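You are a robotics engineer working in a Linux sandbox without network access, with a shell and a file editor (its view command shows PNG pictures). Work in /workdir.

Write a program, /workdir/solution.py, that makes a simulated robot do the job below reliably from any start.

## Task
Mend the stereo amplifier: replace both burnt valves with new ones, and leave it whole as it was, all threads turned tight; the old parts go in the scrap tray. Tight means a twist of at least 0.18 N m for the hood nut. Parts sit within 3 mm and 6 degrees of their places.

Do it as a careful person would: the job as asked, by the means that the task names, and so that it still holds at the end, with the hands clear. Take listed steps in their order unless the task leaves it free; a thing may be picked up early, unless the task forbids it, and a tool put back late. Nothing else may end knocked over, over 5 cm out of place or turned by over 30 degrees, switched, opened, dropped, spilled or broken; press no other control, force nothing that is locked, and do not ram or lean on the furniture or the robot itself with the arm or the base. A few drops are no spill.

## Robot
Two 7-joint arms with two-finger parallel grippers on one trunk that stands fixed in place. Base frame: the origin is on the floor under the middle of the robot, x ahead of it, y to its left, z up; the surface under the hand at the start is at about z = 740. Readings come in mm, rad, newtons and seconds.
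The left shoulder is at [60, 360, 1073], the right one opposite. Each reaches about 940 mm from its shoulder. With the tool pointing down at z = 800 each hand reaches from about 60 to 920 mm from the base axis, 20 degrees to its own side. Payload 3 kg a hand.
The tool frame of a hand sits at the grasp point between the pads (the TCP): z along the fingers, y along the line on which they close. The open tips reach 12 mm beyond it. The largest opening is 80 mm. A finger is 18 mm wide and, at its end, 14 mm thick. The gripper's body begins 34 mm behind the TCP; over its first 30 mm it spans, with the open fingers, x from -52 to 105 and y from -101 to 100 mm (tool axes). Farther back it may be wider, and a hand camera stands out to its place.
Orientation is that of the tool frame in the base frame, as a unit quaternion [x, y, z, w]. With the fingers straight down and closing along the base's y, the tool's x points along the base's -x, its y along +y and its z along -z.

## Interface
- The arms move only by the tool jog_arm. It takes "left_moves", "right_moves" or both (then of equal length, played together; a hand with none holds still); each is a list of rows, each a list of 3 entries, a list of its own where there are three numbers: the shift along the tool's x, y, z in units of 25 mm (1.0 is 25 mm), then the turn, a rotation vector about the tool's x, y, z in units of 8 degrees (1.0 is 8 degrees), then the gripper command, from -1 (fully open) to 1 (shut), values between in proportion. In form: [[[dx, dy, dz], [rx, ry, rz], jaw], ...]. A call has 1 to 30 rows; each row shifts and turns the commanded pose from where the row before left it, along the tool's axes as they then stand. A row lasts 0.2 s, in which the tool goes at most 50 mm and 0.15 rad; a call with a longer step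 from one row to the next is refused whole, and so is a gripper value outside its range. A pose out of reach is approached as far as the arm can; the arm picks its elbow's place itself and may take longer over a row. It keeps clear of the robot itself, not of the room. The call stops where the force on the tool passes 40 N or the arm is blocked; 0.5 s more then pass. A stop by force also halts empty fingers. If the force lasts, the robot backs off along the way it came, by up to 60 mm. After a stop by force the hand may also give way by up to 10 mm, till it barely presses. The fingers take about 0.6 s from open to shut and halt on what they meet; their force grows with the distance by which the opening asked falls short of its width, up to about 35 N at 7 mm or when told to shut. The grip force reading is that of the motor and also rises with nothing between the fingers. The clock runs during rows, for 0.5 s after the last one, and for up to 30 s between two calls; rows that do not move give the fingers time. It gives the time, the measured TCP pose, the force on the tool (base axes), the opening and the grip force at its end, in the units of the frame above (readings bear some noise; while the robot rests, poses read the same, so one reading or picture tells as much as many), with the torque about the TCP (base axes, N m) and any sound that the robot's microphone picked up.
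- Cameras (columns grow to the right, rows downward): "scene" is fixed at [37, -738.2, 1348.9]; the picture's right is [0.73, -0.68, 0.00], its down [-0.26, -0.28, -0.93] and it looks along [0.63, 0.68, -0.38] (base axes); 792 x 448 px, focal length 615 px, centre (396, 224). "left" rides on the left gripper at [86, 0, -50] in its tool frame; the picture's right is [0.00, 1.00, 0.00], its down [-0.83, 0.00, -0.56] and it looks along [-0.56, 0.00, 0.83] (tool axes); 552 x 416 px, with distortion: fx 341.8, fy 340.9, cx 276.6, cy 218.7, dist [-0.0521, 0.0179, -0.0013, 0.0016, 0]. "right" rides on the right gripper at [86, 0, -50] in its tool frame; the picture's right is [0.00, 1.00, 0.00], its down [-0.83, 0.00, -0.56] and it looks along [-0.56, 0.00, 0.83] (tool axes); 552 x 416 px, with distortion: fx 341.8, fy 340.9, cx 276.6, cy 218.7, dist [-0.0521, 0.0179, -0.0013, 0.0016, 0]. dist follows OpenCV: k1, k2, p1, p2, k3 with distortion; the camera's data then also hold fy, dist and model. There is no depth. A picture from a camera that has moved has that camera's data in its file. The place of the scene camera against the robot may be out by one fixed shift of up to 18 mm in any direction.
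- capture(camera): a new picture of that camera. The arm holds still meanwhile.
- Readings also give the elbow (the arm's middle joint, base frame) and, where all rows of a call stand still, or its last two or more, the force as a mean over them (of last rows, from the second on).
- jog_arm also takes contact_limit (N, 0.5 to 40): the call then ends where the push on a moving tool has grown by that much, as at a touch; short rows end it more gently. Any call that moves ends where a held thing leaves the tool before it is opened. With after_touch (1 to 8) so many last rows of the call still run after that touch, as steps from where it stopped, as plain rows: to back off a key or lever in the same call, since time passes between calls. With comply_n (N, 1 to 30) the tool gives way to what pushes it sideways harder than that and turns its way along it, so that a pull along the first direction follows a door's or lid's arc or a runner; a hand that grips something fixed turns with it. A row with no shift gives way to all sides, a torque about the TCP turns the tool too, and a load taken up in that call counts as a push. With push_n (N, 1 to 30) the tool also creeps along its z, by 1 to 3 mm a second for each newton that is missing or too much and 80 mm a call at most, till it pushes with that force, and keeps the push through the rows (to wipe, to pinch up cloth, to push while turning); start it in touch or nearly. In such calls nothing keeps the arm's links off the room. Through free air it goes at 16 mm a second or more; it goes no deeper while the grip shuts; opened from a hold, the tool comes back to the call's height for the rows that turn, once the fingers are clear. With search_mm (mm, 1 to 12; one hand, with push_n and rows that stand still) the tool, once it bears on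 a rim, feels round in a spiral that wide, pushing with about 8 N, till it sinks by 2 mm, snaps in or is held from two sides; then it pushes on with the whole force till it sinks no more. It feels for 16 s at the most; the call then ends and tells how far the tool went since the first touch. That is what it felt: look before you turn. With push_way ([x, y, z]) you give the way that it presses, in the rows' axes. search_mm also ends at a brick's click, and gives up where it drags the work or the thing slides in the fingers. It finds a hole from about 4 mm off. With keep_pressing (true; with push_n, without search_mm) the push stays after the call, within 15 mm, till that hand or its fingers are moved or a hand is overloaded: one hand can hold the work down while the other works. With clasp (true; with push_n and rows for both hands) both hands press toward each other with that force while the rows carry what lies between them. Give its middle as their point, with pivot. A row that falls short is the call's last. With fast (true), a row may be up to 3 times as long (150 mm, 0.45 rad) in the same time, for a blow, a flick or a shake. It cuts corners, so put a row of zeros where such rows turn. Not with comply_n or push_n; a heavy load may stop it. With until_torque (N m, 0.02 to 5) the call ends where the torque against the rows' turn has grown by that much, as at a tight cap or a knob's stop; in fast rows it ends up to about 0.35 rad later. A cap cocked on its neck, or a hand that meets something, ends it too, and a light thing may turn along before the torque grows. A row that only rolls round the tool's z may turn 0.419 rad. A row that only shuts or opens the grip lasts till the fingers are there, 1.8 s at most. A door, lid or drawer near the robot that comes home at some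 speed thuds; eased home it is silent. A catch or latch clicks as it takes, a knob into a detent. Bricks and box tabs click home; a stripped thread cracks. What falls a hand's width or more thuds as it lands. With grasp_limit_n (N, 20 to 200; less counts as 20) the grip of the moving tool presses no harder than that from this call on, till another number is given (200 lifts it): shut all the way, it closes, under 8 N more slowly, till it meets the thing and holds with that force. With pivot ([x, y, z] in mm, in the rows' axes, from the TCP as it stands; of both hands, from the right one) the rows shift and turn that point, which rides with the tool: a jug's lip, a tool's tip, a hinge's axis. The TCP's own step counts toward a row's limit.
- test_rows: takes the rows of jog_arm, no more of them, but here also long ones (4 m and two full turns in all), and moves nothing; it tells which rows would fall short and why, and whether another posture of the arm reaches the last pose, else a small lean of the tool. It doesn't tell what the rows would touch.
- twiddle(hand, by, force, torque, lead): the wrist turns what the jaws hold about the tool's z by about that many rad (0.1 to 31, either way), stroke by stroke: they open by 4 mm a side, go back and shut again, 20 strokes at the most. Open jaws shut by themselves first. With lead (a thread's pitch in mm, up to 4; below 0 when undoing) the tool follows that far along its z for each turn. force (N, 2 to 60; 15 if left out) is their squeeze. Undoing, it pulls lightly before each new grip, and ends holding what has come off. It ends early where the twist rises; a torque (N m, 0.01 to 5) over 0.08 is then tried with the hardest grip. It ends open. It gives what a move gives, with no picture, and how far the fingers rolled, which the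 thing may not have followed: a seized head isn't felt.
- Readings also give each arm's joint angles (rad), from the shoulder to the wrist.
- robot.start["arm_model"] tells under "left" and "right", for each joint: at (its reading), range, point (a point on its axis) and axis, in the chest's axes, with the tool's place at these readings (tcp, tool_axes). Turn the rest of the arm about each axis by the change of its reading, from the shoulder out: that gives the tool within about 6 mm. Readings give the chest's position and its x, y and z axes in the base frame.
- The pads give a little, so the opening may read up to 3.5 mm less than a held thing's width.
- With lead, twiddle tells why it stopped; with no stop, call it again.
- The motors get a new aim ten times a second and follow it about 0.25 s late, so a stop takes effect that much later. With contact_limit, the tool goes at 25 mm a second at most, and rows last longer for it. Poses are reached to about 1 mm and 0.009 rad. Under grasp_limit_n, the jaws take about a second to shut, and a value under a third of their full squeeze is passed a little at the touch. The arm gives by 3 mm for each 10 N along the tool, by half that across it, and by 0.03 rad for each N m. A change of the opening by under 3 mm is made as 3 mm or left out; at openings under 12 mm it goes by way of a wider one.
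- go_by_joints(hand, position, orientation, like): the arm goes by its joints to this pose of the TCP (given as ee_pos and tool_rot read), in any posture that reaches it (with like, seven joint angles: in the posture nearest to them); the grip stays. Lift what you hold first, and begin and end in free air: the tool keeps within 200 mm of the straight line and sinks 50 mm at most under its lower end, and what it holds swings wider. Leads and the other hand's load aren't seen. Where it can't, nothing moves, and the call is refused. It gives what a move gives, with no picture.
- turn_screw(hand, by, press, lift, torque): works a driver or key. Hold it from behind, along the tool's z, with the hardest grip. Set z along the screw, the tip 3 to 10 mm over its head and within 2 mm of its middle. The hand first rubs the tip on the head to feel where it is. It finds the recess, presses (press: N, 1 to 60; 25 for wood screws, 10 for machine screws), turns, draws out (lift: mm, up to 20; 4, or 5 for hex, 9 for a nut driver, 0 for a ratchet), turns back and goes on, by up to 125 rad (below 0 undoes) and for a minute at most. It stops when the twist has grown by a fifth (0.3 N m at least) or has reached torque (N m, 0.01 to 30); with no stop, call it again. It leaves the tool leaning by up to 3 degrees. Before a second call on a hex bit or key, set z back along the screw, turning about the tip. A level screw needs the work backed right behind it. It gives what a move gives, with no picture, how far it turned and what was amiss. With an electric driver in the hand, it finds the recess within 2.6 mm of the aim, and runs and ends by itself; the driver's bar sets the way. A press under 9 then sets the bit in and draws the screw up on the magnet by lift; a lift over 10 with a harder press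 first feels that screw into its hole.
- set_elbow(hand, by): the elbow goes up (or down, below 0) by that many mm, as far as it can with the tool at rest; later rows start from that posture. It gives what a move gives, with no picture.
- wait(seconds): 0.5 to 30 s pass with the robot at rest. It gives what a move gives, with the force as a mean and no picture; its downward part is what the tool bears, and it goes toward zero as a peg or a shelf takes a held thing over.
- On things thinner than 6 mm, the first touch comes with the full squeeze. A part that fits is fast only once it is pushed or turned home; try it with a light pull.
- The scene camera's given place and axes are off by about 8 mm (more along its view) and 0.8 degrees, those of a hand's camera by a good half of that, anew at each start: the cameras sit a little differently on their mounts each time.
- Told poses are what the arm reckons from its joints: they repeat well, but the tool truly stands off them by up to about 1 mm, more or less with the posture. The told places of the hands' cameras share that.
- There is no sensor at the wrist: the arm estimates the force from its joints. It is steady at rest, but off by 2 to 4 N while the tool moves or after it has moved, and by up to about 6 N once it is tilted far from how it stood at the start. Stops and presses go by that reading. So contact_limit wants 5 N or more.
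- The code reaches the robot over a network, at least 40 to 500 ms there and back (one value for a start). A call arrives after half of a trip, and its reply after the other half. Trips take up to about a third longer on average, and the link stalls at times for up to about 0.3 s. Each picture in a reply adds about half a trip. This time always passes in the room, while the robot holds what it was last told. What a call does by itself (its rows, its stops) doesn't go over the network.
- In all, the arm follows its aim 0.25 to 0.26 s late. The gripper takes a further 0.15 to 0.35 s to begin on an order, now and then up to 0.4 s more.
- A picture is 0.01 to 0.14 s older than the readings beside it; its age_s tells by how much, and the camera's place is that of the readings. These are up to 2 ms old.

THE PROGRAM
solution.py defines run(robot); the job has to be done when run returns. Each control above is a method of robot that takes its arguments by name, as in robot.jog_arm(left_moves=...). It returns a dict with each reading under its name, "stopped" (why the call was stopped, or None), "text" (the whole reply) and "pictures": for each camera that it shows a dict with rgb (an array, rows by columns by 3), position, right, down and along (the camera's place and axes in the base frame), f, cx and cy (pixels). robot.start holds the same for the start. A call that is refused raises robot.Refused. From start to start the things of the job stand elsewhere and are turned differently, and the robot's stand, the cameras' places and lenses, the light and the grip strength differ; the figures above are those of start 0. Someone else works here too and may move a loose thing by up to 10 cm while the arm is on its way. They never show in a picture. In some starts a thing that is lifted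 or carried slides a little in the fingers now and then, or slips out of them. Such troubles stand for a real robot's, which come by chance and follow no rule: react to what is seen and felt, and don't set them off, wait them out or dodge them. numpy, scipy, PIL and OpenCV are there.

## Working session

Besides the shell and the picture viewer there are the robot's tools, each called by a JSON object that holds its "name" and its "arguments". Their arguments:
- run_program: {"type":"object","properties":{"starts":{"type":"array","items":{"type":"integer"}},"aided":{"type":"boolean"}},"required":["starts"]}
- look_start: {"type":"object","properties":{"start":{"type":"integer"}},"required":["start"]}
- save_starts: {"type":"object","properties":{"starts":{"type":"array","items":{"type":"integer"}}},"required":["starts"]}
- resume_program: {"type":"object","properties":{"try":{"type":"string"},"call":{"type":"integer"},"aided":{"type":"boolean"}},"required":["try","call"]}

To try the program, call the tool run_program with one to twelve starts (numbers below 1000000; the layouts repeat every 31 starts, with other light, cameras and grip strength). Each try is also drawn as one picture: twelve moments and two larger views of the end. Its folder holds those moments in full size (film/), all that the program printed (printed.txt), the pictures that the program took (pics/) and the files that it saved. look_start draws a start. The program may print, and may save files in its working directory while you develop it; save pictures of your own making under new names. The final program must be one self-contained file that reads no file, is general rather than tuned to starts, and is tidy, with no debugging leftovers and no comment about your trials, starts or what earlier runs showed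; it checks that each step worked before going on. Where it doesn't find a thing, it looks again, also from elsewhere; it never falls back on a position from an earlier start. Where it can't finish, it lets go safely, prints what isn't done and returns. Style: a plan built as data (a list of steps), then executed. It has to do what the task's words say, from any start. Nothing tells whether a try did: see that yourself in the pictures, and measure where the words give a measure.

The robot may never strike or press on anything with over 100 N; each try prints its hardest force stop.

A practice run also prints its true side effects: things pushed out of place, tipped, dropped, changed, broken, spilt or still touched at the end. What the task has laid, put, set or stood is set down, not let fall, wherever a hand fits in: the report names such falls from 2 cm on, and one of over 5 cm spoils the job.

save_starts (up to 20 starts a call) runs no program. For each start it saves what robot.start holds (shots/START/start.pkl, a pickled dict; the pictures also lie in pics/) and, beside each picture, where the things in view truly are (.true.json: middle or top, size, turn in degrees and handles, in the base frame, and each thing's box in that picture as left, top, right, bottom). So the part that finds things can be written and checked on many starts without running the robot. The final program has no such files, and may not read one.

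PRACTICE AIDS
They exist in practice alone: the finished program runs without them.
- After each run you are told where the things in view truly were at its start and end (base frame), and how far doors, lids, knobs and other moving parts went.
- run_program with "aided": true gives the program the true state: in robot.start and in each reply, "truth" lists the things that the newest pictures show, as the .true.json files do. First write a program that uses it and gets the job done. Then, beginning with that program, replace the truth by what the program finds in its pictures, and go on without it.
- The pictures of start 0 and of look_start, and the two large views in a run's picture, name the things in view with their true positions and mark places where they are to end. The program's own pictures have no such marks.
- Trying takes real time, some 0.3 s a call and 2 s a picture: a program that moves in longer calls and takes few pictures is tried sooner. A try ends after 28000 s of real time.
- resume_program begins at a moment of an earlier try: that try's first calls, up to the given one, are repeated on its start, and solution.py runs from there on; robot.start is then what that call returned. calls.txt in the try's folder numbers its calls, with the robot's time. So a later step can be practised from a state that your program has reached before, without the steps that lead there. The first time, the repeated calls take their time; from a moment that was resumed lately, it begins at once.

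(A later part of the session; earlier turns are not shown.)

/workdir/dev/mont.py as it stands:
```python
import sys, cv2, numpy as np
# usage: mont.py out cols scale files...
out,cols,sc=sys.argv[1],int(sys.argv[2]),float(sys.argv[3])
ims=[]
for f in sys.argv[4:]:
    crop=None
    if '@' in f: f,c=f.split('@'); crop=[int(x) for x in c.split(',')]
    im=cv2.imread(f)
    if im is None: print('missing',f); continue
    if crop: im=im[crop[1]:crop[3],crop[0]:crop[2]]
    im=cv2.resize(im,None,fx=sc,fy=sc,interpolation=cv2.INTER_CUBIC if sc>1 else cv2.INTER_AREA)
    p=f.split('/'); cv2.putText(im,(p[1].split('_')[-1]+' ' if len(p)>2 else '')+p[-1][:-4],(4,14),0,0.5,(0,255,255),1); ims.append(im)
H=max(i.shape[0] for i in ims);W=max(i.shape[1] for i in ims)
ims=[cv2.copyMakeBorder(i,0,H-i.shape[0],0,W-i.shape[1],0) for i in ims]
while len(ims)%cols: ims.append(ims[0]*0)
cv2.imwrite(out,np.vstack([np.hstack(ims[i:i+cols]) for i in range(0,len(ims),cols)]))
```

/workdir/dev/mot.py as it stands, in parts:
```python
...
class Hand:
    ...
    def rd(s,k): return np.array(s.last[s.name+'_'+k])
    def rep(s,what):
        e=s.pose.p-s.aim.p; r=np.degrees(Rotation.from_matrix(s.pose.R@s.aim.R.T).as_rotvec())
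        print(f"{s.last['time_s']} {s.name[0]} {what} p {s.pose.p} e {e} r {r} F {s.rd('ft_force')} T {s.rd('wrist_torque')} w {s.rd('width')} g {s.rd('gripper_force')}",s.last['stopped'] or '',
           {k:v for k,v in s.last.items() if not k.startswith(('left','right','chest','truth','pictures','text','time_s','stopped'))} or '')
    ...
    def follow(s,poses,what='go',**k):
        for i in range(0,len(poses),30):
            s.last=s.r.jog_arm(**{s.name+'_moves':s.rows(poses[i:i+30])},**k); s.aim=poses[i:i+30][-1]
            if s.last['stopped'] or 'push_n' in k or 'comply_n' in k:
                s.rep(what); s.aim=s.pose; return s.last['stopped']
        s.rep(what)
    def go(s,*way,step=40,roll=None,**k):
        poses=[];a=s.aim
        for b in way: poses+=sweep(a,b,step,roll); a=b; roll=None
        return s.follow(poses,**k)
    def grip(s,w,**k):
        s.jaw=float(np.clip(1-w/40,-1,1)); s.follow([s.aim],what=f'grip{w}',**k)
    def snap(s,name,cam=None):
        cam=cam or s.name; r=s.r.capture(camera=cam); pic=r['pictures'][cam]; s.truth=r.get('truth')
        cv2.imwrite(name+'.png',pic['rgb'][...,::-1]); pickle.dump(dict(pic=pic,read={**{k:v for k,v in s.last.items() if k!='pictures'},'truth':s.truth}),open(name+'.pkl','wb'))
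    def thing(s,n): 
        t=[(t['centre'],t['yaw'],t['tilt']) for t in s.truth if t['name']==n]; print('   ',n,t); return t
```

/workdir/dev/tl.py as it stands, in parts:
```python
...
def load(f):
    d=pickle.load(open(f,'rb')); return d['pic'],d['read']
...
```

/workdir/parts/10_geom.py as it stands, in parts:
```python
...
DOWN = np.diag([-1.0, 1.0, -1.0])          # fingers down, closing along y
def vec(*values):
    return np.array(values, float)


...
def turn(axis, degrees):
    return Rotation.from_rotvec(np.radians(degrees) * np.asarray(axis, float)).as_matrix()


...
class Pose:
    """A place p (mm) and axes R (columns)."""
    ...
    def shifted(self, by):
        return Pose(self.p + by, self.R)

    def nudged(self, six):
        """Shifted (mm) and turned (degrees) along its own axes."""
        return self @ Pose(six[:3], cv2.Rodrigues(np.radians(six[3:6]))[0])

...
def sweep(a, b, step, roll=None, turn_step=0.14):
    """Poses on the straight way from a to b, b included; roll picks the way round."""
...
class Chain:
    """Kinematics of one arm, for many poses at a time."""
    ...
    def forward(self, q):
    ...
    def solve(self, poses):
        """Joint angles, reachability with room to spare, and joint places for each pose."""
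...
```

{"name": "resume_program", "arguments": {"try": "005_start3", "call": 51, "aided": true}}

```text
start 3: the program ran to its end; ended at 304 s after 35 calls; force stops 0; side effects: va hood is still touched; picture: runs/010_start3/film.png
truly, at the start (base frame, mm): valve hood middle [604.0, 2.0, 862.0], turned -90.0 degrees; new valve middle [545.0, 222.0, 764.0], turned 95.0 degrees; new valve middle [642.0, 192.0, 764.0], turned 5.0 degrees; hood nut middle [604.0, 2.0, 881.0], turned -90.0 degrees; burnt valve middle [604.0, 44.0, 834.0], turned -90.0 degrees; burnt valve middle [604.0, -40.0, 834.0], turned -90.0 degrees; scrap top [629.0, -278.0, 752.0], turned -90.0 degrees; scrap tray middle [629.0, -278.0, 765.0], turned -90.0 degrees; valve holder middle [619.0, 262.0, 758.0], turned -90.0 degrees; stereo amplifier middle [632.0, 2.0, 817.0], turned -90.0 degrees; kit board middle [659.0, 2.0, 744.0], turned -90.0 degrees
truly, at the end (base frame, mm): valve hood middle [604.0, 3.0, 863.0], turned -90.0 degrees; new valve middle [548.0, 222.0, 764.0], turned 15.0 degrees; new valve middle [643.0, 184.0, 764.0], turned -80.0 degrees; hood nut middle [739.0, -350.0, 756.0], turned 120.0 degrees; burnt valve middle [604.0, 44.0, 834.0], turned -90.0 degrees; burnt valve middle [604.0, -40.0, 834.0], turned -90.0 degrees; scrap top [629.0, -278.0, 752.0], turned -90.0 degrees; stereo amplifier middle [632.0, 2.0, 817.0], turned -90.0 degrees; kit board middle [659.0, 2.0, 744.0], turned -90.0 degrees; valve holder middle [619.0, 262.0, 758.0], turned -90.0 degrees; teal mailer right front ear middle [527.0, 52.0, 601.0], turned to -0.0 degrees (shut 90.0, open 0.0); scrap tray middle [629.0, -278.0, 765.0], turned -90.0 degrees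; teal mailer front wall middle [526.0, 187.0, 601.0], turned to 0.0 degrees (shut 90.0, open 0.0); kit board middle [669.0, -213.0, 604.0], turned -90.0 degrees; teal mailer left front ear middle [527.0, 322.0, 601.0], turned to -0.0 degrees (shut 90.0, open 0.0)
truly, parts that move: teal mailer right front ear turns from 90 (shut) to 0 (open) degrees: -0 at the start, -0 to -0 on the way, -0 at the end; teal mailer front wall turns from 90 (shut) to 0 (open) degrees: 0 at the start, 0 to 0 on the way, 0 at the end; teal mailer left front ear turns from 90 (shut) to 0 (open) degrees: -0 at the start, -0 to -0 on the way, -0 at the end
  -0.32  0.  ] F [-0.8  0.   0.4] T [-0.05  0.18  0.2 ] w 25.9 g 43.9  
290.1 r go p [ 739.6 -351.   929.7] e [-0.4 -1.  -0.3] r [ 0.08 -0.24  0.  ] F [-1.3 -1.2 -0.4] T [0.1  0.06 0.12] w 25.9 g 0.1  
290.8 r go p [ 736.4 -340.4  930.3] e [ 132.4 -342.4    0.3] r [-0.   -0.32  0.  ] F [0.4 0.2 1.7] T [0.03 0.08 0.  ] w 0.0 g 34.4 stopped in row 1 (right hand): the held thing left the tool; the commanded pose is now the measured one {'heard': 'thud'}
    hood nut [([739.0, -350.0, 756.0], 120.0, 0)]
293.6 r go p [601.6  11.1 906.5] e [ 0.2 -0.5  0.2] r [-0.08  0.08 -0.16] F [-1.1 -1.1  1. ] T [0.17 0.05 0.1 ] w 0.0 g 33.9  
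    hood nut [([739.0, -350.0, 756.0], 120.0, 0)]
295.9 r go p [601.8  11.6 897.9] e [ 0.4 -0.  11.6] r [0.08 0.08 0.  ] F [-0.1 -0.9  1.2] T [0.12 0.11 0.18] w 0.0 g 34.2 stopped in row 7 (right hand): the force on the tool changed by as much as was asked; the commanded pose now lies on the row's line, as far along as the tool got 
    hood nut [([739.0, -350.0, 756.0], 120.0, 0)]
301.4 r search p [600.6  14.5 884.8] e [ -1.2   2.9 -13.1] r [-0.57 -0.08 -0.16] F [-0.1  1.2  2.6] T [0.01 0.09 0.18] w 0.0 g 33.9 stopped in row 5 (right hand): it sank and bears again, or is held from two sides; the commanded pose is now the measured one {'the right tool went since the first touch': [-1.0, 2.7, -13.0]}
    hood nut [([739.0, -350.0, 756.0], 120.0, 0)]
303.8 r tw p [600.6  14.3 884.8] e [ 0.  -0.2  0. ] r [ 0.08  0.08 -0.  ] F [-0.5  1.2  2.3] T [0.01 0.1  0.18] w 0.0 g 34.0 the jaws are shut, and hold nothing {'fingers rolled': 0.0, 'strokes': 0}
    hood nut [([739.0, -350.0, 756.0], 120.0, 0)]
time_s: 303.8
left_ee_pos: [500.4, 379.6, 1100.1]
left_tool_rot: [0.0, 1.0, 0.0, 0.0]
left_ft_force: [-0.2, 1.0, 0.1]
left_mean force: [-0.34, 0.9, 0.04]
left_wrist_torque: [0.0, 0.02, -0.19]
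left_width: 79.9
left_gripper_force: 0.0
left_joint angles: [0.021, -0.346, -0.061, 2.361, -0.023, 1.126, -0.024]
left_elbow: [31.0, 366.0, 1397.9]
right_ee_pos: [600.6, 14.3, 884.8]
right_tool_rot: [-0.706, 0.708, -0.004, -0.001]
right_ft_force: [-0.5, 1.2, 2.3]
right_mean force: [-0.54, 1.26, 2.32]
right_wrist_torque: [0.01, 0.1, 0.18]
right_width: 0.0
right_gripper_force: 34.0
right_joint angles: [0.223, 0.599, 0.429, 1.777, -0.335, 0.836, -0.756]
right_elbow: [287.0, -273.0, 1292.0]
chest position: [0.2, -0.1, 1073.0]
chest axes: [[1.0, 0.0, 0.0], [0.0, 1.0, 0.0], [0.0, 0.0, 1.0]]
fingers rolled: 0.0
strokes: 0
stopped: the jaws are shut, and hold nothing
```

```bash
cd /workdir; sed -n 1,32p runs/010_start3/printed.txt | cut -c1-220; r=runs/010_start3; python dev/mont.py v/a.png 3 1 $r/a0.png $r/a2.png $r/a3.png $r/a4.png $r/a6.png $r/a7.png
```

```text
258.6 r grip62 p [604.6 -39.5 948.5] e [ 0.  -0.2 -0.1] r [0. 0. 0.] F [-0.7 -0.8  0.2] T [0.08 0.17 0.11] w 61.9 g 0.1  
261.7 r go p [ 484.7 -290.7  899.3] e [ 0.2 -0.7 -0.7] r [0.4  0.08 0.4 ] F [-1.3  0.2  0.6] T [0.04 0.08 0.16] w 61.9 g 0.0  
262.9 r go p [ 485.  -289.8  799.9] e [ 0.5  0.2 -0.1] r [0.32 0.16 0.16] F [-0.3  0.5  1.7] T [0.07 0.13 0.14] w 61.9 g 0.2  
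    valve hood [([485.0, -290.0, 750.0], -90.0, 0)]
265.8 r go p [ 485.6 -290.4  760.2] e [ 1.1 -0.4  5.7] r [ 0.16 -0.    0.08] F [-1.1  0.   0.6] T [0.04 0.03 0.2 ] w 61.9 g 0.0 stopped in row 5 (right hand): the force on the tool changed by as much as was asked; the co
267.5 r grip0 p [ 485.6 -290.2  760.2] e [0.  0.2 0. ] r [0. 0. 0.] F [-1.4  0.6  0.6] T [-0.06  0.09  0.19] w 43.9 g 44.2  
269.4 r go p [ 483.9 -289.   929.3] e [-0.6  1.  -0.7] r [0.   0.16 0.  ] F [-0.9  0.4 -1.9] T [-0.05  0.01  0.14] w 43.9 g 44.2  
271.6 r go p [603.2   2.1 929.6] e [-0.8  0.1 -0.4] r [-0.24  0.08  0.  ] F [-0.5  1.1 -1.4] T [-0.05  0.11  0.1 ] w 43.9 g 44.4  
    valve hood [([603.0, 3.0, 920.0], -90.0, 0)]
272.7 r go p [604.4   2.1 910.3] e [-0.6  1.1  0.3] r [-0.16  0.    0.  ] F [-0.2  0.4 -1.4] T [0.02 0.1  0.14] w 43.9 g 44.3  
    valve hood [([604.0, 2.0, 900.0], -90.0, 0)]
276.6 r go p [604.4   2.3 872. ] e [-0.6  1.3  9. ] r [-0.08  0.08  0.  ] F [-2.  -0.8  0.9] T [0.24 0.05 0.13] w 43.9 g 43.5 stopped in row 15 (right hand): the force on the tool changed by as much as was asked; the com
    valve hood [([604.0, 3.0, 863.0], -90.0, 0)]
278.1 r grip62 p [604.4   2.3 872. ] e [0. 0. 0.] r [0. 0. 0.] F [-2.  -0.6  0.6] T [0.23 0.06 0.13] w 61.9 g 0.1  
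279.1 r go p [604.2   2.  941.9] e [-0.2 -0.3 -0.1] r [ 0.08  0.08 -0.  ] F [-1.5  0.1 -0.7] T [-0.03 -0.01  0.02] w 61.9 g 0.1  
    valve hood [([604.0, 3.0, 862.0], -90.0, 0)]
280.6 r grip40 p [604.1   2.2 942. ] e [-0.3 -0.1  0. ] r [0. 0. 0.] F [-1.6  0.4 -0.5] T [-0.06 -0.08  0.03] w 40.0 g 0.0  
283.3 r go p [ 739.6 -350.6  930.1] e [-0.4 -0.6  0.1] r [0.   0.16 0.08] F [-1.6  0.4 -0.2] T [-0.01 -0.04  0.16] w 40.0 g 0.2  
284.7 r go p [ 740.7 -349.6  800.4] e [0.7 0.4 0.4] r [-0.   -0.16  0.  ] F [-0.6 -0.2  1.8] T [ 0.05 -0.01  0.21] w 40.0 g 0.1  
    hood nut [([740.0, -350.0, 756.0], 95.0, 0)]
287.0 r go p [ 740.5 -350.3  764. ] e [ 0.5 -0.3  0.5] r [-0.   -0.32  0.  ] F [-0.8 -0.1  0.4] T [-0.07  0.14  0.2 ] w 40.0 g 0.0  
288.3 r grip0 p [ 740.4 -350.1  763.5] e [ 0.4 -0.1  0. ] r [-0.   -0.32  0.  ] F [-0.8  0.   0.4] T [-0.05  0.18  0.2 ] w 25.9 g 43.9  
290.1 r go p [ 739.6 -351.   929.7] e [-0.4 -1.  -0.3] r [ 0.08 -0.24  0.  ] F [-1.3 -1.2 -0.4] T [0.1  0.06 0.12] w 25.9 g 0.1  
290.8 r go p [ 736.4 -340.4  930.3] e [ 132.4 -342.4    0.3] r [-0.   -0.32  0.  ] F [0.4 0.2 1.7] T [0.03 0.08 0.  ] w 0.0 g 34.4 stopped in row 1 (right hand): the held thing left the tool; the commanded pose is now th
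    hood nut [([739.0, -350.0, 756.0], 120.0, 0)]
293.6 r go p [601.6  11.1 906.5] e [ 0.2 -0.5  0.2] r [-0.08  0.08 -0.16] F [-1.1 -1.1  1. ] T [0.17 0.05 0.1 ] w 0.0 g 33.9  
    hood nut [([739.0, -350.0, 756.0], 120.0, 0)]
295.9 r go p [601.8  11.6 897.9] e [ 0.4 -0.  11.6] r [0.08 0.08 0.  ] F [-0.1 -0.9  1.2] T [0.12 0.11 0.18] w 0.0 g 34.2 stopped in row 7 (right hand): the force on the tool changed by as much as was asked; the commande
    hood nut [([739.0, -350.0, 756.0], 120.0, 0)]
301.4 r search p [600.6  14.5 884.8] e [ -1.2   2.9 -13.1] r [-0.57 -0.08 -0.16] F [-0.1  1.2  2.6] T [0.01 0.09 0.18] w 0.0 g 33.9 stopped in row 5 (right hand): it sank and bears again, or is held from two sides; the c
    hood nut [([739.0, -350.0, 756.0], 120.0, 0)]
303.8 r tw p [600.6  14.3 884.8] e [ 0.  -0.2  0. ] r [ 0.08  0.08 -0.  ] F [-0.5  1.2  2.3] T [0.01 0.1  0.18] w 0.0 g 34.0 the jaws are shut, and hold nothing {'fingers rolled': 0.0, 'strokes': 0}
```

View /workdir/v/a.png

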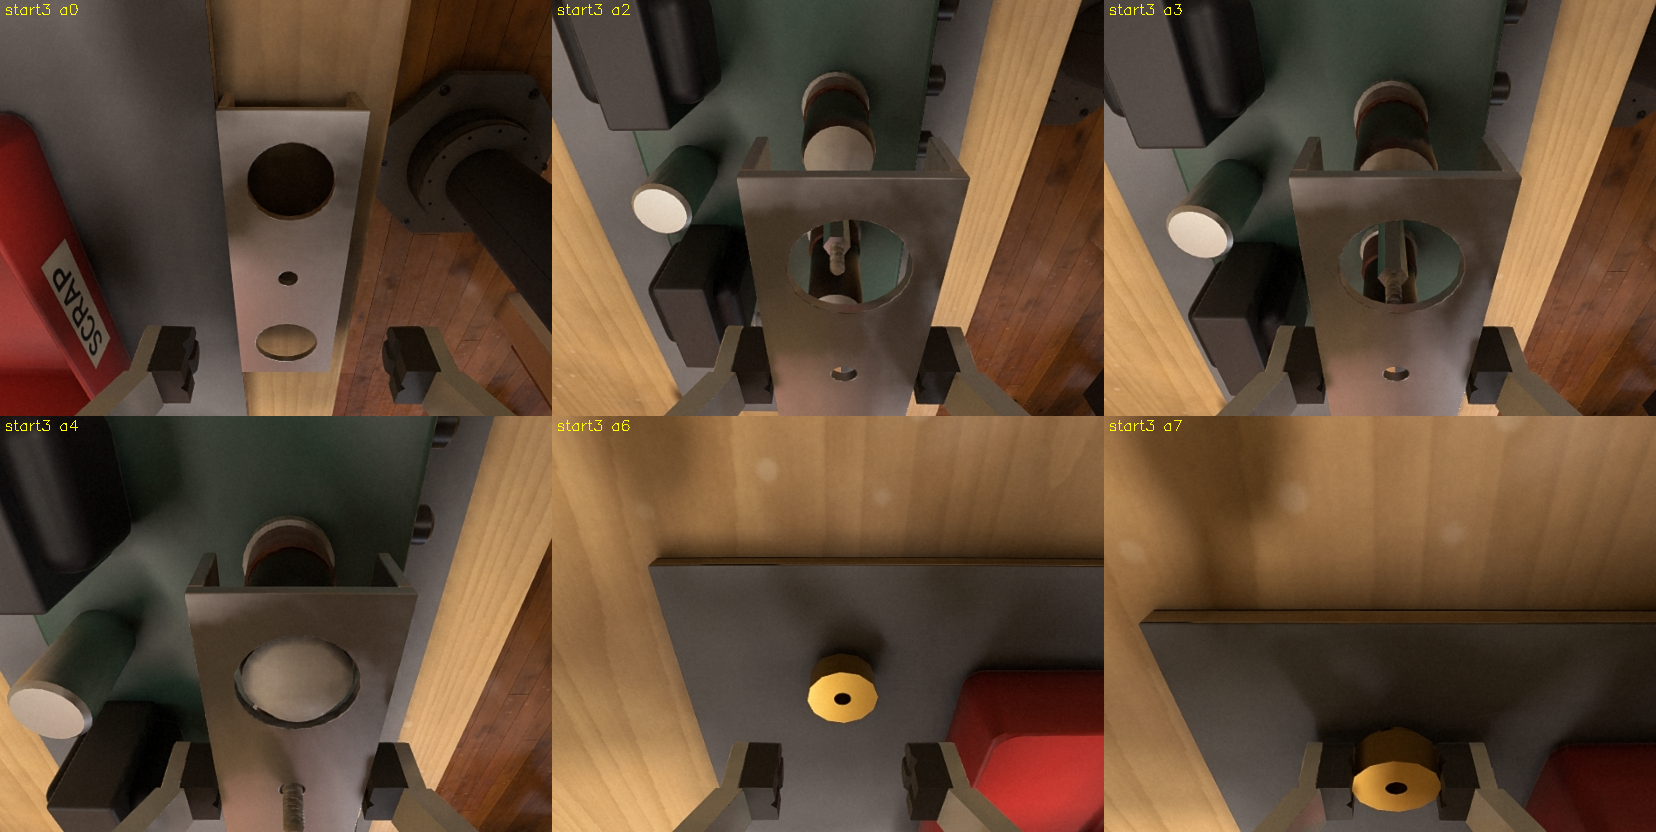

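```bash
cd /workdir; tail -3 runs/010_start3/calls.txt; cat > dev/e9.py <<'EOF'
def run(robot):
    R=Hand(robot,'right')
    T=turn(Z,90)@DOWN
    R.go(R.aim.shifted(60*Z))
    R.grip(40)
    R.go(Pose((740,-350,930),T)); R.go(Pose((740,-350,800),T)); R.snap('a6'); t=R.thing('hood nut')
    R.go(Pose((739,-350,763.5),T),step=10,contact_limit=8); R.grip(0); R.snap('a7')
    R.go(Pose((740,-350,930),T)); R.go(Pose((604,2,930),T)); R.snap('a8'); t=R.thing('hood nut')
    if R.rd('width')<10: return
    d=vec(604,2,0)-vec(*t[0][0]); d[2]=0
    R.go(R.aim.shifted(d-24*Z)); R.snap('a9'); R.thing('hood nut')
    R.go(R.aim.shifted(-20*Z),step=2,contact_limit=5); R.snap('a10'); R.thing('hood nut')
    R.follow([R.aim]*5,push_n=8,search_mm=4,what='search'); R.snap('a11'); R.thing('hood nut')
    for i in range(3):
        R.last=robot.twiddle(hand='right',by=19,force=25,lead=1.0,torque=0.3); R.rep('tw'); R.aim=R.pose
        R.snap(f'b{i}'); R.thing('hood nut')
        if R.last['stopped']: break
    print(R.last['text'])
EOF
cat parts/10_geom.py dev/mot.py dev/e9.py > solution.py
```

```text
84 301.5 s capture
85 303.8 s twiddle
86 303.9 s capture
```

{"name": "resume_program", "arguments": {"try": "010_start3", "call": 86, "aided": true}}

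```text
start 3: the program ran to its end; ended at 350 s after 11 calls; force stops 0; side effects: none; picture: runs/011_start3/film.png
truly, at the start (base frame, mm): valve hood middle [604.0, 2.0, 862.0], turned -90.0 degrees; new valve middle [545.0, 222.0, 764.0], turned 95.0 degrees; new valve middle [642.0, 192.0, 764.0], turned 5.0 degrees; hood nut middle [604.0, 2.0, 881.0], turned -90.0 degrees; burnt valve middle [604.0, 44.0, 834.0], turned -90.0 degrees; burnt valve middle [604.0, -40.0, 834.0], turned -90.0 degrees; scrap top [629.0, -278.0, 752.0], turned -90.0 degrees; scrap tray middle [629.0, -278.0, 765.0], turned -90.0 degrees; valve holder middle [619.0, 262.0, 758.0], turned -90.0 degrees; stereo amplifier middle [632.0, 2.0, 817.0], turned -90.0 degrees; kit board middle [659.0, 2.0, 744.0], turned -90.0 degrees
truly, at the end (base frame, mm): valve hood middle [604.0, 3.0, 862.0], turned -90.0 degrees; new valve middle [548.0, 222.0, 764.0], turned 15.0 degrees; new valve middle [643.0, 184.0, 764.0], turned -80.0 degrees; hood nut middle [516.0, 234.0, 756.0], turned -55.0 degrees; burnt valve middle [604.0, 44.0, 834.0], turned -90.0 degrees; burnt valve middle [604.0, -40.0, 834.0], turned -90.0 degrees; scrap top [629.0, -278.0, 752.0], turned -90.0 degrees; stereo amplifier middle [632.0, 2.0, 817.0], turned -90.0 degrees; kit board middle [659.0, 2.0, 744.0], turned -90.0 degrees; valve holder middle [619.0, 262.0, 758.0], turned -90.0 degrees; scrap tray middle [629.0, -278.0, 765.0], turned -90.0 degrees; teal mailer right front ear middle [527.0, 52.0, 601.0], turned to -0.0 degrees (shut 90.0, open 0.0); teal mailer front wall middle [526.0, 187.0, 601.0], turned to 0.0 degrees (shut 90.0, open 0.0); kit board middle [669.0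, -213.0, 604.0], turned -90.0 degrees
truly, parts that move: teal mailer right front ear turns from 90 (shut) to 0 (open) degrees: -0 at the start, -0 to -0 on the way, -0 at the end; teal mailer front wall turns from 90 (shut) to 0 (open) degrees: 0 at the start, 0 to 0 on the way, 0 at the end; teal mailer left front ear turns from 90 (shut) to 0 (open) degrees: -0 at the start, -0 to -0 on the way, -0 at the end
334.9 r go p [516.6 231.7 871.4] e [-0.4 -1.   0.3] r [-0.04  0.16 -0.  ] F [-1.2  0.5  0.4] T [-0.02  0.04  0.11] w 0.0 g 14.5  
336.2 r grip40 p [516.9 231.9 871.8] e [-0.1 -0.8  0.7] r [0. 0. 0.] F [-1.   0.5  0.8] T [-0.02  0.06  0.09] w 40.0 g 0.1  
340.1 r go p [ 739.9 -350.6  930.4] e [-0.1 -0.6  0.4] r [0.32 0.16 0.08] F [ 0.4 -0.1  1. ] T [0.07 0.26 0.09] w 40.0 g 0.1  
341.6 r go p [ 739.3 -350.   800.2] e [-0.7  0.   0.2] r [0.08 0.08 0.16] F [-1.  -1.1  2. ] T [0.15 0.01 0.07] w 40.0 g 0.0  
    hood nut [([516.0, 234.0, 756.0], -55.0, 0)]
343.9 r go p [ 738.9 -349.9  763.7] e [-0.1  0.1  0.2] r [0.24 0.08 0.08] F [-0.4  0.6  1.2] T [0.  0.1 0.3] w 40.0 g 0.0  
345.2 r grip0 p [ 738.8 -350.   763.7] e [-0.2  0.   0.2] r [0.24 0.08 0.16] F [-0.4  0.6  1.3] T [0.  0.1 0.3] w 0.0 g 34.0  
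347.0 r go p [ 740.  -350.8  929.5] e [ 0.  -0.8 -0.5] r [0.24 0.08 0.16] F [-1.   0.1  0.5] T [0.   0.16 0.03] w 0.0 g 33.8  
349.7 r go p [604.4   1.6 930.2] e [ 0.4 -0.4  0.2] r [ 0.    0.16 -0.16] F [-0.2 -1.8  0.7] T [0.19 0.07 0.17] w 0.0 g 34.3  
    hood nut [([516.0, 234.0, 756.0], -55.0, 0)]
```

```bash
cd /workdir; sed -n 64,74p runs/010_start3/calls.txt; cat > dev/e9.py <<'EOF'
def run(robot):
    R=Hand(robot,'right')
    T=turn(Z,90)@DOWN
    R.grip(40)
    R.go(Pose((740,-350,930),T)); R.go(Pose((740,-350,800),T)); R.snap('a6'); t=R.thing('hood nut'); x,y,z=t[0][0]
    R.go(Pose((x,y,763.5),T),step=10,contact_limit=8); R.grip(0); R.snap('a7')
    R.go(Pose((740,-350,930),T)); R.go(Pose((604,2,930),T)); R.snap('a8'); t=R.thing('hood nut')
    if R.rd('width')<10: return
    d=vec(604,2,0)-vec(*t[0][0]); d[2]=0
    R.go(R.aim.shifted(d-24*Z)); R.snap('a9'); R.thing('hood nut')
    R.go(R.aim.shifted(-20*Z),step=2,contact_limit=5); R.snap('a10'); R.thing('hood nut')
    R.follow([R.aim]*5,push_n=8,search_mm=4,what='search'); R.snap('a11'); R.thing('hood nut')
    for i in range(3):
        R.last=robot.twiddle(hand='right',by=19,force=25,lead=1.0,torque=0.3); R.rep('tw'); R.aim=R.pose
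        R.snap(f'b{i}'); R.thing('hood nut')
        if R.last['stopped']: break
    print(R.last['text'])
EOF
cat parts/10_geom.py dev/mot.py dev/e9.py > solution.py
```

```text
64 276.6 s jog_arm
65 276.7 s capture
66 278.1 s jog_arm
67 279.1 s jog_arm
68 279.3 s capture
69 280.6 s jog_arm
70 283.3 s jog_arm
71 284.7 s jog_arm
72 284.9 s capture
73 287.0 s jog_arm
74 288.3 s jog_arm
```

{"name": "resume_program", "arguments": {"try": "010_start3", "call": 68, "aided": true}}

```text
start 3: the program ran to its end; ended at 483 s after 22 calls; force stops 0; side effects: none; picture: runs/012_start3/film.png
truly, at the start (base frame, mm): valve hood middle [604.0, 2.0, 862.0], turned -90.0 degrees; new valve middle [545.0, 222.0, 764.0], turned 95.0 degrees; new valve middle [642.0, 192.0, 764.0], turned 5.0 degrees; hood nut middle [604.0, 2.0, 881.0], turned -90.0 degrees; burnt valve middle [604.0, 44.0, 834.0], turned -90.0 degrees; burnt valve middle [604.0, -40.0, 834.0], turned -90.0 degrees; scrap top [629.0, -278.0, 752.0], turned -90.0 degrees; scrap tray middle [629.0, -278.0, 765.0], turned -90.0 degrees; valve holder middle [619.0, 262.0, 758.0], turned -90.0 degrees; stereo amplifier middle [632.0, 2.0, 817.0], turned -90.0 degrees; kit board middle [659.0, 2.0, 744.0], turned -90.0 degrees
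truly, at the end (base frame, mm): valve hood middle [604.0, 2.0, 862.0], turned -90.0 degrees; new valve middle [548.0, 222.0, 764.0], turned 15.0 degrees; new valve middle [643.0, 184.0, 764.0], turned -80.0 degrees; hood nut middle [604.0, 2.0, 881.0], turned 68.0 degrees; burnt valve middle [604.0, 44.0, 834.0], turned -90.0 degrees; burnt valve middle [604.0, -40.0, 834.0], turned -90.0 degrees; scrap top [629.0, -278.0, 752.0], turned -90.0 degrees; stereo amplifier middle [632.0, 2.0, 817.0], turned -90.0 degrees; kit board middle [659.0, 2.0, 744.0], turned -90.0 degrees; valve holder middle [619.0, 262.0, 758.0], turned -90.0 degrees; teal mailer right front ear middle [527.0, 52.0, 601.0], turned to -0.0 degrees (shut 90.0, open 0.0); scrap tray middle [629.0, -278.0, 765.0], turned -90.0 degrees; teal mailer front wall middle [526.0, 187.0, 601.0], turned to 0.0 degrees (shut 90.0, open 0.0); kit board middle [669.0, -213.0, 604.0], turned -90.0 degrees; teal mailer left front ear middle [527.0, 322.0, 601.0], turned to -0.0 degrees (shut 90.0, open 0.0)
truly, parts that move: teal mailer right front ear turns from 90 (shut) to 0 (open) degrees: -0 at the start, -0 to -0 on the way, -0 at the end; teal mailer front wall turns from 90 (shut) to 0 (open) degrees: 0 at the start, 0 to 0 on the way, 0 at the end; teal mailer left front ear turns from 90 (shut) to 0 (open) degrees: -0 at the start, -0 to -0 on the way, -0 at the end
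go p [604.4   1.3 929.9] e [ 0.4 -0.7 -0.1] r [-0.24 -0.08  0.  ] F [-0.3  0.3 -1.5] T [-0.04  0.08  0.18] w 25.9 g 43.9  
    hood nut [([604.0, 2.0, 922.0], 95.0, 0)]
293.8 r go p [604.6   1.8 906.3] e [ 0.6 -0.2  0.3] r [-0.08 -0.24  0.  ] F [-1.3  0.   0. ] T [0.07 0.05 0.09] w 25.9 g 44.1  
    hood nut [([604.0, 2.0, 898.0], 95.0, 0)]
296.1 r go p [604.5   1.8 894.7] e [ 0.5 -0.2  8.7] r [-0.08 -0.08  0.  ] F [ 0.1 -1.   0.8] T [0.21 0.1  0.25] w 25.9 g 44.0 stopped in row 7 (right hand): the force on the tool changed by as much as was asked; the commanded pose now lies on the row's line, as far along as the tool got 
    hood nut [([604.0, 2.0, 887.0], 95.0, 0)]
313.6 r search p [604.5   1.7 894.7] e [ 0.  -0.1  0. ] r [ 0.16 -0.33 -1.46] F [ 0.6 -0.6  6.4] T [0.27 0.25 0.15] w 25.9 g 44.3  {'the right tool went since the first touch': [0.0, 0.0, 0.0]}
    hood nut [([604.0, 2.0, 887.0], 94.0, 0)]
380.4 r tw p [604.6   2.1 894.4] e [ 0.1  0.4 -0.3] r [ -0.64  -0.37 179.35] F [-1.5 -0.1  0.3] T [0.01 0.   0.08] w 40.7 g 0.1  {'fingers rolled': 18.85, 'strokes': 7}
    hood nut [([604.0, 2.0, 884.0], 98.0, 0)]
445.6 r tw p [604.5   2.  893.9] e [-0.1 -0.1 -0.5] r [ 0.15 -0.81 -0.08] F [-1.5 -0.6  1.1] T [0.08 0.05 0.09] w 40.3 g 0.0  {'fingers rolled': 15.708, 'strokes': 6}
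    hood nut [([604.0, 2.0, 881.0], -70.0, 0)]
482.6 r tw p [604.1   1.2 893.8] e [-0.4 -0.8 -0.1] r [   1.77    1.25 -177.15] F [ 0.  -0.7  0.4] T [0.02 0.27 0.12] w 38.5 g 0.0 the twist at the wrist rose to the torque asked for {'fingers rolled': 3.892, 'strokes': 4}
    hood nut [([604.0, 2.0, 881.0], 68.0, 0)]
time_s: 482.6
left_ee_pos: [500.4, 379.6, 1100.2]
left_tool_rot: [0.0, 1.0, 0.0, 0.0]
left_ft_force: [-0.2, 0.2, -1.9]
left_mean force: [-0.07, 0.24, -1.75]
left_wrist_torque: [-0.09, 0.14, -0.02]
left_width: 79.9
left_gripper_force: 0.0
left_joint angles: [0.021, -0.346, -0.059, 2.361, -0.023, 1.126, -0.024]
left_elbow: [30.1, 365.9, 1397.9]
right_ee_pos: [604.1, 1.2, 893.8]
right_tool_rot: [0.711, -0.703, -0.001, -0.005]
right_ft_force: [0.0, -0.7, 0.4]
right_mean force: [-0.11, -0.64, 0.43]
right_wrist_torque: [0.02, 0.27, 0.12]
right_width: 38.5
right_gripper_force: 0.0
right_joint angles: [0.291, 0.546, 0.323, 1.808, -0.225, 0.812, -0.857]
right_elbow: [274.0, -267.9, 1302.1]
chest position: [0.2, -0.1, 1073.0]
chest axes: [[1.0, 0.0, 0.0], [0.0, 1.0, 0.0], [0.0, 0.0, 1.0]]
fingers rolled: 3.892
strokes: 4
stopped: the twist at the wrist rose to the torque asked for
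```

```bash
cd /workdir; tail -2 runs/012_start3/calls.txt; cat > dev/e10.py <<'EOF'
def run(robot):
    R=Hand(robot,'right'); R.jaw=0.0
    R.go(Pose((604,2,888.5),turn(Z,90)@DOWN),step=3); R.grip(0)
    for i in range(14):
        R.go(R.aim.nudged(vec(0,0,0,0,0,0.6))); R.snap('t'); R.thing('hood nut')
        if abs(R.rd('wrist_torque')[2])>0.7: break
    R.grip(40); R.grip(0)
    print('until')
    for tq in (0.25,0.35):
        R.follow(sweep(R.aim,R.aim.nudged(vec(0,0,0,0,0,10)),5,turn_step=0.01),until_torque=tq); R.snap('t'); R.thing('hood nut')
        R.grip(40); R.grip(0)
EOF
cat parts/10_geom.py dev/mot.py dev/e10.py > solution.py
```

```text
89 482.6 s twiddle
90 482.8 s capture
```

{"name": "resume_program", "arguments": {"try": "012_start3", "call": 90, "aided": true}}

```text
start 3: the program ran to its end; ended at 500 s after 20 calls; force stops 0; side effects: va nut is still touched; picture: runs/013_start3/film.png
truly, at the start (base frame, mm): valve hood middle [604.0, 2.0, 862.0], turned -90.0 degrees; new valve middle [545.0, 222.0, 764.0], turned 95.0 degrees; new valve middle [642.0, 192.0, 764.0], turned 5.0 degrees; hood nut middle [604.0, 2.0, 881.0], turned -90.0 degrees; burnt valve middle [604.0, 44.0, 834.0], turned -90.0 degrees; burnt valve middle [604.0, -40.0, 834.0], turned -90.0 degrees; scrap top [629.0, -278.0, 752.0], turned -90.0 degrees; scrap tray middle [629.0, -278.0, 765.0], turned -90.0 degrees; valve holder middle [619.0, 262.0, 758.0], turned -90.0 degrees; stereo amplifier middle [632.0, 2.0, 817.0], turned -90.0 degrees; kit board middle [659.0, 2.0, 744.0], turned -90.0 degrees
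truly, at the end (base frame, mm): valve hood middle [603.0, 2.0, 862.0], turned -90.0 degrees; new valve middle [548.0, 222.0, 764.0], turned 15.0 degrees; new valve middle [643.0, 184.0, 764.0], turned -80.0 degrees; hood nut middle [603.0, 2.0, 881.0], turned 66.0 degrees; burnt valve middle [603.0, 44.0, 834.0], turned -90.0 degrees; burnt valve middle [603.0, -40.0, 834.0], turned -90.0 degrees; scrap top [629.0, -278.0, 752.0], turned -90.0 degrees; stereo amplifier middle [632.0, 2.0, 817.0], turned -90.0 degrees; kit board middle [659.0, 2.0, 744.0], turned -90.0 degrees; valve holder middle [619.0, 262.0, 758.0], turned -90.0 degrees; teal mailer right front ear middle [527.0, 52.0, 601.0], turned to -0.0 degrees (shut 90.0, open 0.0); scrap tray middle [629.0, -278.0, 765.0], turned -90.0 degrees; teal mailer front wall middle [526.0, 187.0, 601.0], turned to 0.0 degrees (shut 90.0, open 0.0); kit board middle [669.0, -213.0, 604.0], turned -90.0 degrees; teal mailer left front ear middle [527.0, 322.0, 601.0], turned to -0.0 degrees (shut 90.0, open 0.0)
truly, parts that move: teal mailer right front ear turns from 90 (shut) to 0 (open) degrees: -0 at the start, -0 to -0 on the way, -0 at the end; teal mailer front wall turns from 90 (shut) to 0 (open) degrees: 0 at the start, 0 to 0 on the way, 0 at the end; teal mailer left front ear turns from 90 (shut) to 0 (open) degrees: -0 at the start, -0 to -0 on the way, -0 at the end
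483.9 r go p [604.5   2.1 888.2] e [ 0.5  0.1 -0.3] r [ 0.16  0.   -0.16] F [-0.3 -0.7  0.5] T [0.06 0.1  0.18] w 38.5 g 0.0  
485.1 r grip0 p [604.2   2.  888.4] e [ 0.2  0.  -0.1] r [ 0.16  0.   -0.16] F [-2.  -1.5  1.1] T [ 0.11 -0.11  0.22] w 24.5 g 44.0  
485.9 r go p [604.1   2.  888.4] e [ 0.1  0.  -0.1] r [ 0.08 -0.08  0.28] F [1.2 0.5 0. ] T [-0.08  0.38  0.38] w 24.5 g 43.9  
    hood nut [([604.0, 2.0, 881.0], 68.0, 0)]
487.0 r go p [604.1   2.  888.4] e [ 0.1  0.  -0.1] r [0.   0.   0.55] F [-1.2  0.2 -0.1] T [ 0.09 -0.13  0.53] w 24.5 g 44.2  
    hood nut [([604.0, 2.0, 881.0], 68.0, 0)]
488.1 r go p [604.1   2.  888.4] e [ 0.1  0.  -0.1] r [0.   0.   0.67] F [-2.2 -1.3  1.9] T [ 0.04 -0.03  0.65] w 24.5 g 43.7  
    hood nut [([604.0, 2.0, 881.0], 67.0, 0)]
489.2 r go p [604.1   2.  888.4] e [ 0.1  0.  -0.1] r [0.   0.   0.62] F [-0.7 -0.9  0.8] T [0.11 0.09 0.75] w 24.5 g 43.8  
    hood nut [([604.0, 2.0, 881.0], 67.0, 0)]
490.7 r grip40 p [604.    2.1 888.4] e [ 0.   0.1 -0.1] r [ 0.16 -0.   -0.03] F [-0.9 -0.3  1.3] T [0.13 0.1  0.28] w 40.3 g 0.1  
491.9 r grip0 p [604.    2.  888.4] e [ 0.   0.  -0.1] r [-0.   -0.16 -0.03] F [0.8 1.1 1.3] T [0.15 0.08 0.27] w 24.5 g 44.3  
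until
493.1 r go p [604.1   2.1 888.6] e [0.1 0.1 0.1] r [-0.02 -0.16  9.97] F [-1.1 -0.7  1.4] T [0.1  0.01 0.28] w 24.5 g 44.3 stopped in row 3 (right hand): the torque grew by the amount asked; the commanded pose is now the measured one 
    hood nut [([604.0, 2.0, 881.0], 67.0, 0)]
494.5 r grip40 p [604.1   2.1 888.6] e [0. 0. 0.] r [0. 0. 0.] F [-0.9 -0.6  1.3] T [0.16 0.09 0.28] w 40.3 g 0.1  
495.8 r grip0 p [604.1   2.1 888.7] e [0.  0.  0.1] r [0. 0. 0.] F [0.1 0.5 1.3] T [0.09 0.11 0.28] w 24.5 g 44.0  
497.0 r go p [604.    2.1 888.7] e [-0.1  0.   0.1] r [-0.03  0.   10.  ] F [0.4 1.  1.3] T [0.2  0.02 0.19] w 24.5 g 44.1 stopped in row 3 (right hand): the torque grew by the amount asked; the commanded pose is now the measured one 
    hood nut [([603.0, 2.0, 881.0], 66.0, 0)]
498.8 r grip40 p [604.    2.1 888.7] e [0. 0. 0.] r [-0.08  0.08 -0.  ] F [-1.3 -0.6  1.3] T [0.17 0.08 0.24] w 40.3 g 0.1  
500.1 r grip0 p [604.    2.2 888.7] e [0.  0.1 0. ] r [-0.16  0.17 -0.  ] F [-1.7 -0.5  1.3] T [ 0.25 -0.03  0.35] w 24.5 g 44.0
```

```bash
cd /workdir; cat > dev/t1.py <<'EOF'
exec(open('parts/10_geom.py').read())
import pickle,glob,time
np.set_printoptions(precision=2, suppress=True, linewidth=170)
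s=pickle.load(open('shots/3/start.pkl','rb'))
print(list(s.keys()))
m=s['arm_model']['left']
for k,v in m.items(): print(k,np.array(v).tolist())
chest=Pose(s['chest position'],np.array(s['chest axes']).T)
C={h:Chain(s['arm_model'][h],chest) for h in('left','right')}
for f,h in [('runs/008_start3/h0','left'),('runs/008_start3/h02','left'),('runs/008_start3/h05','left'),('runs/008_start3/h11','left'),('runs/010_start3/a0','right'),('runs/010_start3/a4','right'),('runs/010_start3/a7','right')]:
    r=pickle.load(open(f+'.pkl','rb'))['read']; q=np.array([r[h+'_joint angles']])
    P=Pose(r[h+'_ee_pos'],Rotation.from_quat(r[h+'_tool_rot']).as_matrix())
    p,R,pts,_=C[h].forward(q); q2,ok,pts2=C[h].solve([P])
    print(f[-3:],'fk err',p[0]-P.p,np.degrees(Rotation.from_matrix(R[0]@P.R.T).magnitude()).round(2),'\n  q',q[0],'\n  ik',q2[0],ok,'elbow',pts[0,3],pts2[0,3],'wrist',pts[0,5],pts2[0,5])
t=time.time(); C['left'].solve([P]*500); print(time.time()-t)
EOF
python dev/t1.py
```

```text
['stopped', 'text', 'time_s', 'left_ee_pos', 'left_tool_rot', 'left_ft_force', 'left_wrist_torque', 'left_width', 'left_gripper_force', 'left_joint angles', 'left_elbow', 'right_ee_pos', 'right_tool_rot', 'right_ft_force', 'right_wrist_torque', 'right_width', 'right_gripper_force', 'right_joint angles', 'right_elbow', 'chest position', 'chest axes', 'pictures', 'arm_model']
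at [0.13142, 0.08255, 0.06562, 1.76313, -0.00559, 1.29591, 0.19862]
range [[-2.86234, 2.86234], [-1.72788, 1.72788], [-2.86234, 2.86234], [0.10472, 3.03687], [-2.86234, 2.86234], [-0.57596, 3.12414], [-3.64774, 2.07694]]
point [[60.0, 360.0, 0.0], [60.0, 360.0, 0.0], [85.8, 356.6, 314.9], [166.4, 340.5, 308.1], [550.8, 263.7, 283.4], [550.8, 263.7, 283.4], [637.1, 246.3, 176.4]]
axis [[0.0, 0.0, -1.0], [0.131, 0.9914, 0.0], [-0.0817, 0.0108, -0.9966], [0.1956, 0.9807, -0.0054], [-0.9437, 0.1897, 0.2712], [0.1971, 0.9804, 0.0], [-0.0002, 0.0, 1.0]]
slides [False, False, False, False, False, False, False]
tcp [637.1, 246.3, 76.4]
tool_axes [[-1.0, -0.0003, -0.0002], [-0.0003, 1.0, 0.0], [0.0002, 0.0, -1.0]]
/h0 fk err [ 0.3   0.55 -0.76] 0.09 
  q [ 0.15  0.08  0.11  2.31 -0.01  0.75  0.27] 
  ik [ 0.2   0.08  0.05  2.31 -0.01  0.75  0.26] [ True] elbow [ 164.28  335.63 1381.5 ] [ 163.31  334.31 1381.72] wrist [ 475.47  253.13 1156.51] [ 475.    252.29 1157.23]
h02 fk err [ 0.19 -0.35  0.43] 0.07 
  q [-0.04  0.57  0.11  2.21  1.17  0.81  0.52] 
  ik [-0.07  0.57  0.14  2.21  1.16  0.79  0.53] [ True] elbow [ 299.06  360.   1295.49] [ 299.37  364.6  1295.11] wrist [512.32 329.42 967.08] [511.8  329.82 966.57]
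h05 fk err [-0.35  0.71 -0.59] 0.17 
  q [ 1.35  0.69 -0.73  1.95  2.54  0.09 -1.97] 
  ik [ 0.61  0.56  0.05  2.28  0.49 -0.5  -0.23] [False] elbow [ 169.2   128.78 1276.2 ] [ 251.87  220.84 1297.7 ] wrist [ 460.12   10.22 1040.44] [401.73  96.36 956.64]
h11 fk err [ 0.25 -0.12  0.17] 0.1 
  q [ 0.28  0.6   0.29  1.49  2.85 -0.57 -2.71] 
  ik [ 0.37  0.3   0.08  2.21 -0.06  0.13  0.25] [ True] elbow [ 288.46  270.67 1288.62] [ 217.09  291.56 1351.02] wrist [ 606.55   69.56 1176.19] [ 479.88  157.36 1091.78]
/a0 fk err [ 0.12 -0.59 -0.14] 0.08 
  q [-0.17  0.28  0.27  2.6  -0.26  0.28 -1.23] 
  ik [ 0.13  0.27  0.03  2.61 -0.01  0.27 -1.41] [ True] elbow [ 225.74 -365.09 1354.58] [ 221.52 -336.87 1356.11] wrist [ 403.01 -321.31 1006.93] [ 398.78 -305.58 1007.1 ]
/a4 fk err [ 0.36 -0.09  0.11] 0.13 
  q [ 0.18  0.62  0.45  1.79 -0.36  0.81 -0.76] 
  ik [ 0.49  0.57  0.11  1.8  -0.08  0.78 -0.93] [ True] elbow [ 294.01 -281.17 1287.1 ] [ 266.87 -239.71 1295.54] wrist [ 544.16  -61.02 1079.33] [ 534.    -49.84 1079.22]
/a7 fk err [0.52 0.89 0.3 ] 0.1 
  q [-0.23  0.87  0.27  1.63 -0.33  0.68 -1.36] 
  ik [ 0.01  0.84  0.    1.64 -0.    0.65 -1.55] [ True] elbow [ 350.2  -404.24 1216.88] [ 350.6  -356.21 1222.68] wrist [ 653.66 -367.53  970.36] [ 651.2  -351.5   970.04]
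0.042130231857299805
```

```bash
cd /workdir; python dev/fit0.py; python dev/mont.py v/a.png 3 1 runs/003_start3/n1.png runs/003_start3/n2.png runs/003_start3/n3.png runs/006_start3/e0.png runs/006_start3/e2.png runs/005_start3/c0.png
```

```text
n 1192 med 0.17224532378616506 inl 0.8666107382550335
[ -3.53  -3.11 -12.16  -0.28  -0.37  -0.02   0.05  -1.5    1.85] [0.16 0.14 0.3  0.1  0.05 0.01 0.14 0.44 0.58]
{'u0': np.float64(-50.25), 'u1': np.float64(133.83), 'hv': np.float64(130.52), 'z': np.float64(794.27), 'rs': np.float64(18.03), 'rh': np.float64(4.35), 'rhood': np.float64(14.2)} [0.06 0.2  0.09 0.11 0.04 0.03 0.02]
[[-0.97 -0.16 -0.37  0.36 -0.76 -0.66 -0.27 -1.22  0.09 -0.09 -1.07  1.63]
 [-0.07 -0.39 -0.28  0.57  0.06  1.58 -0.07  1.93  1.13 -0.37 -0.08  0.11]
 [ 0.05 -0.17 -0.52  0.25  0.05 -0.04  0.67  0.24 -0.73  0.17  0.86  0.13]]
```

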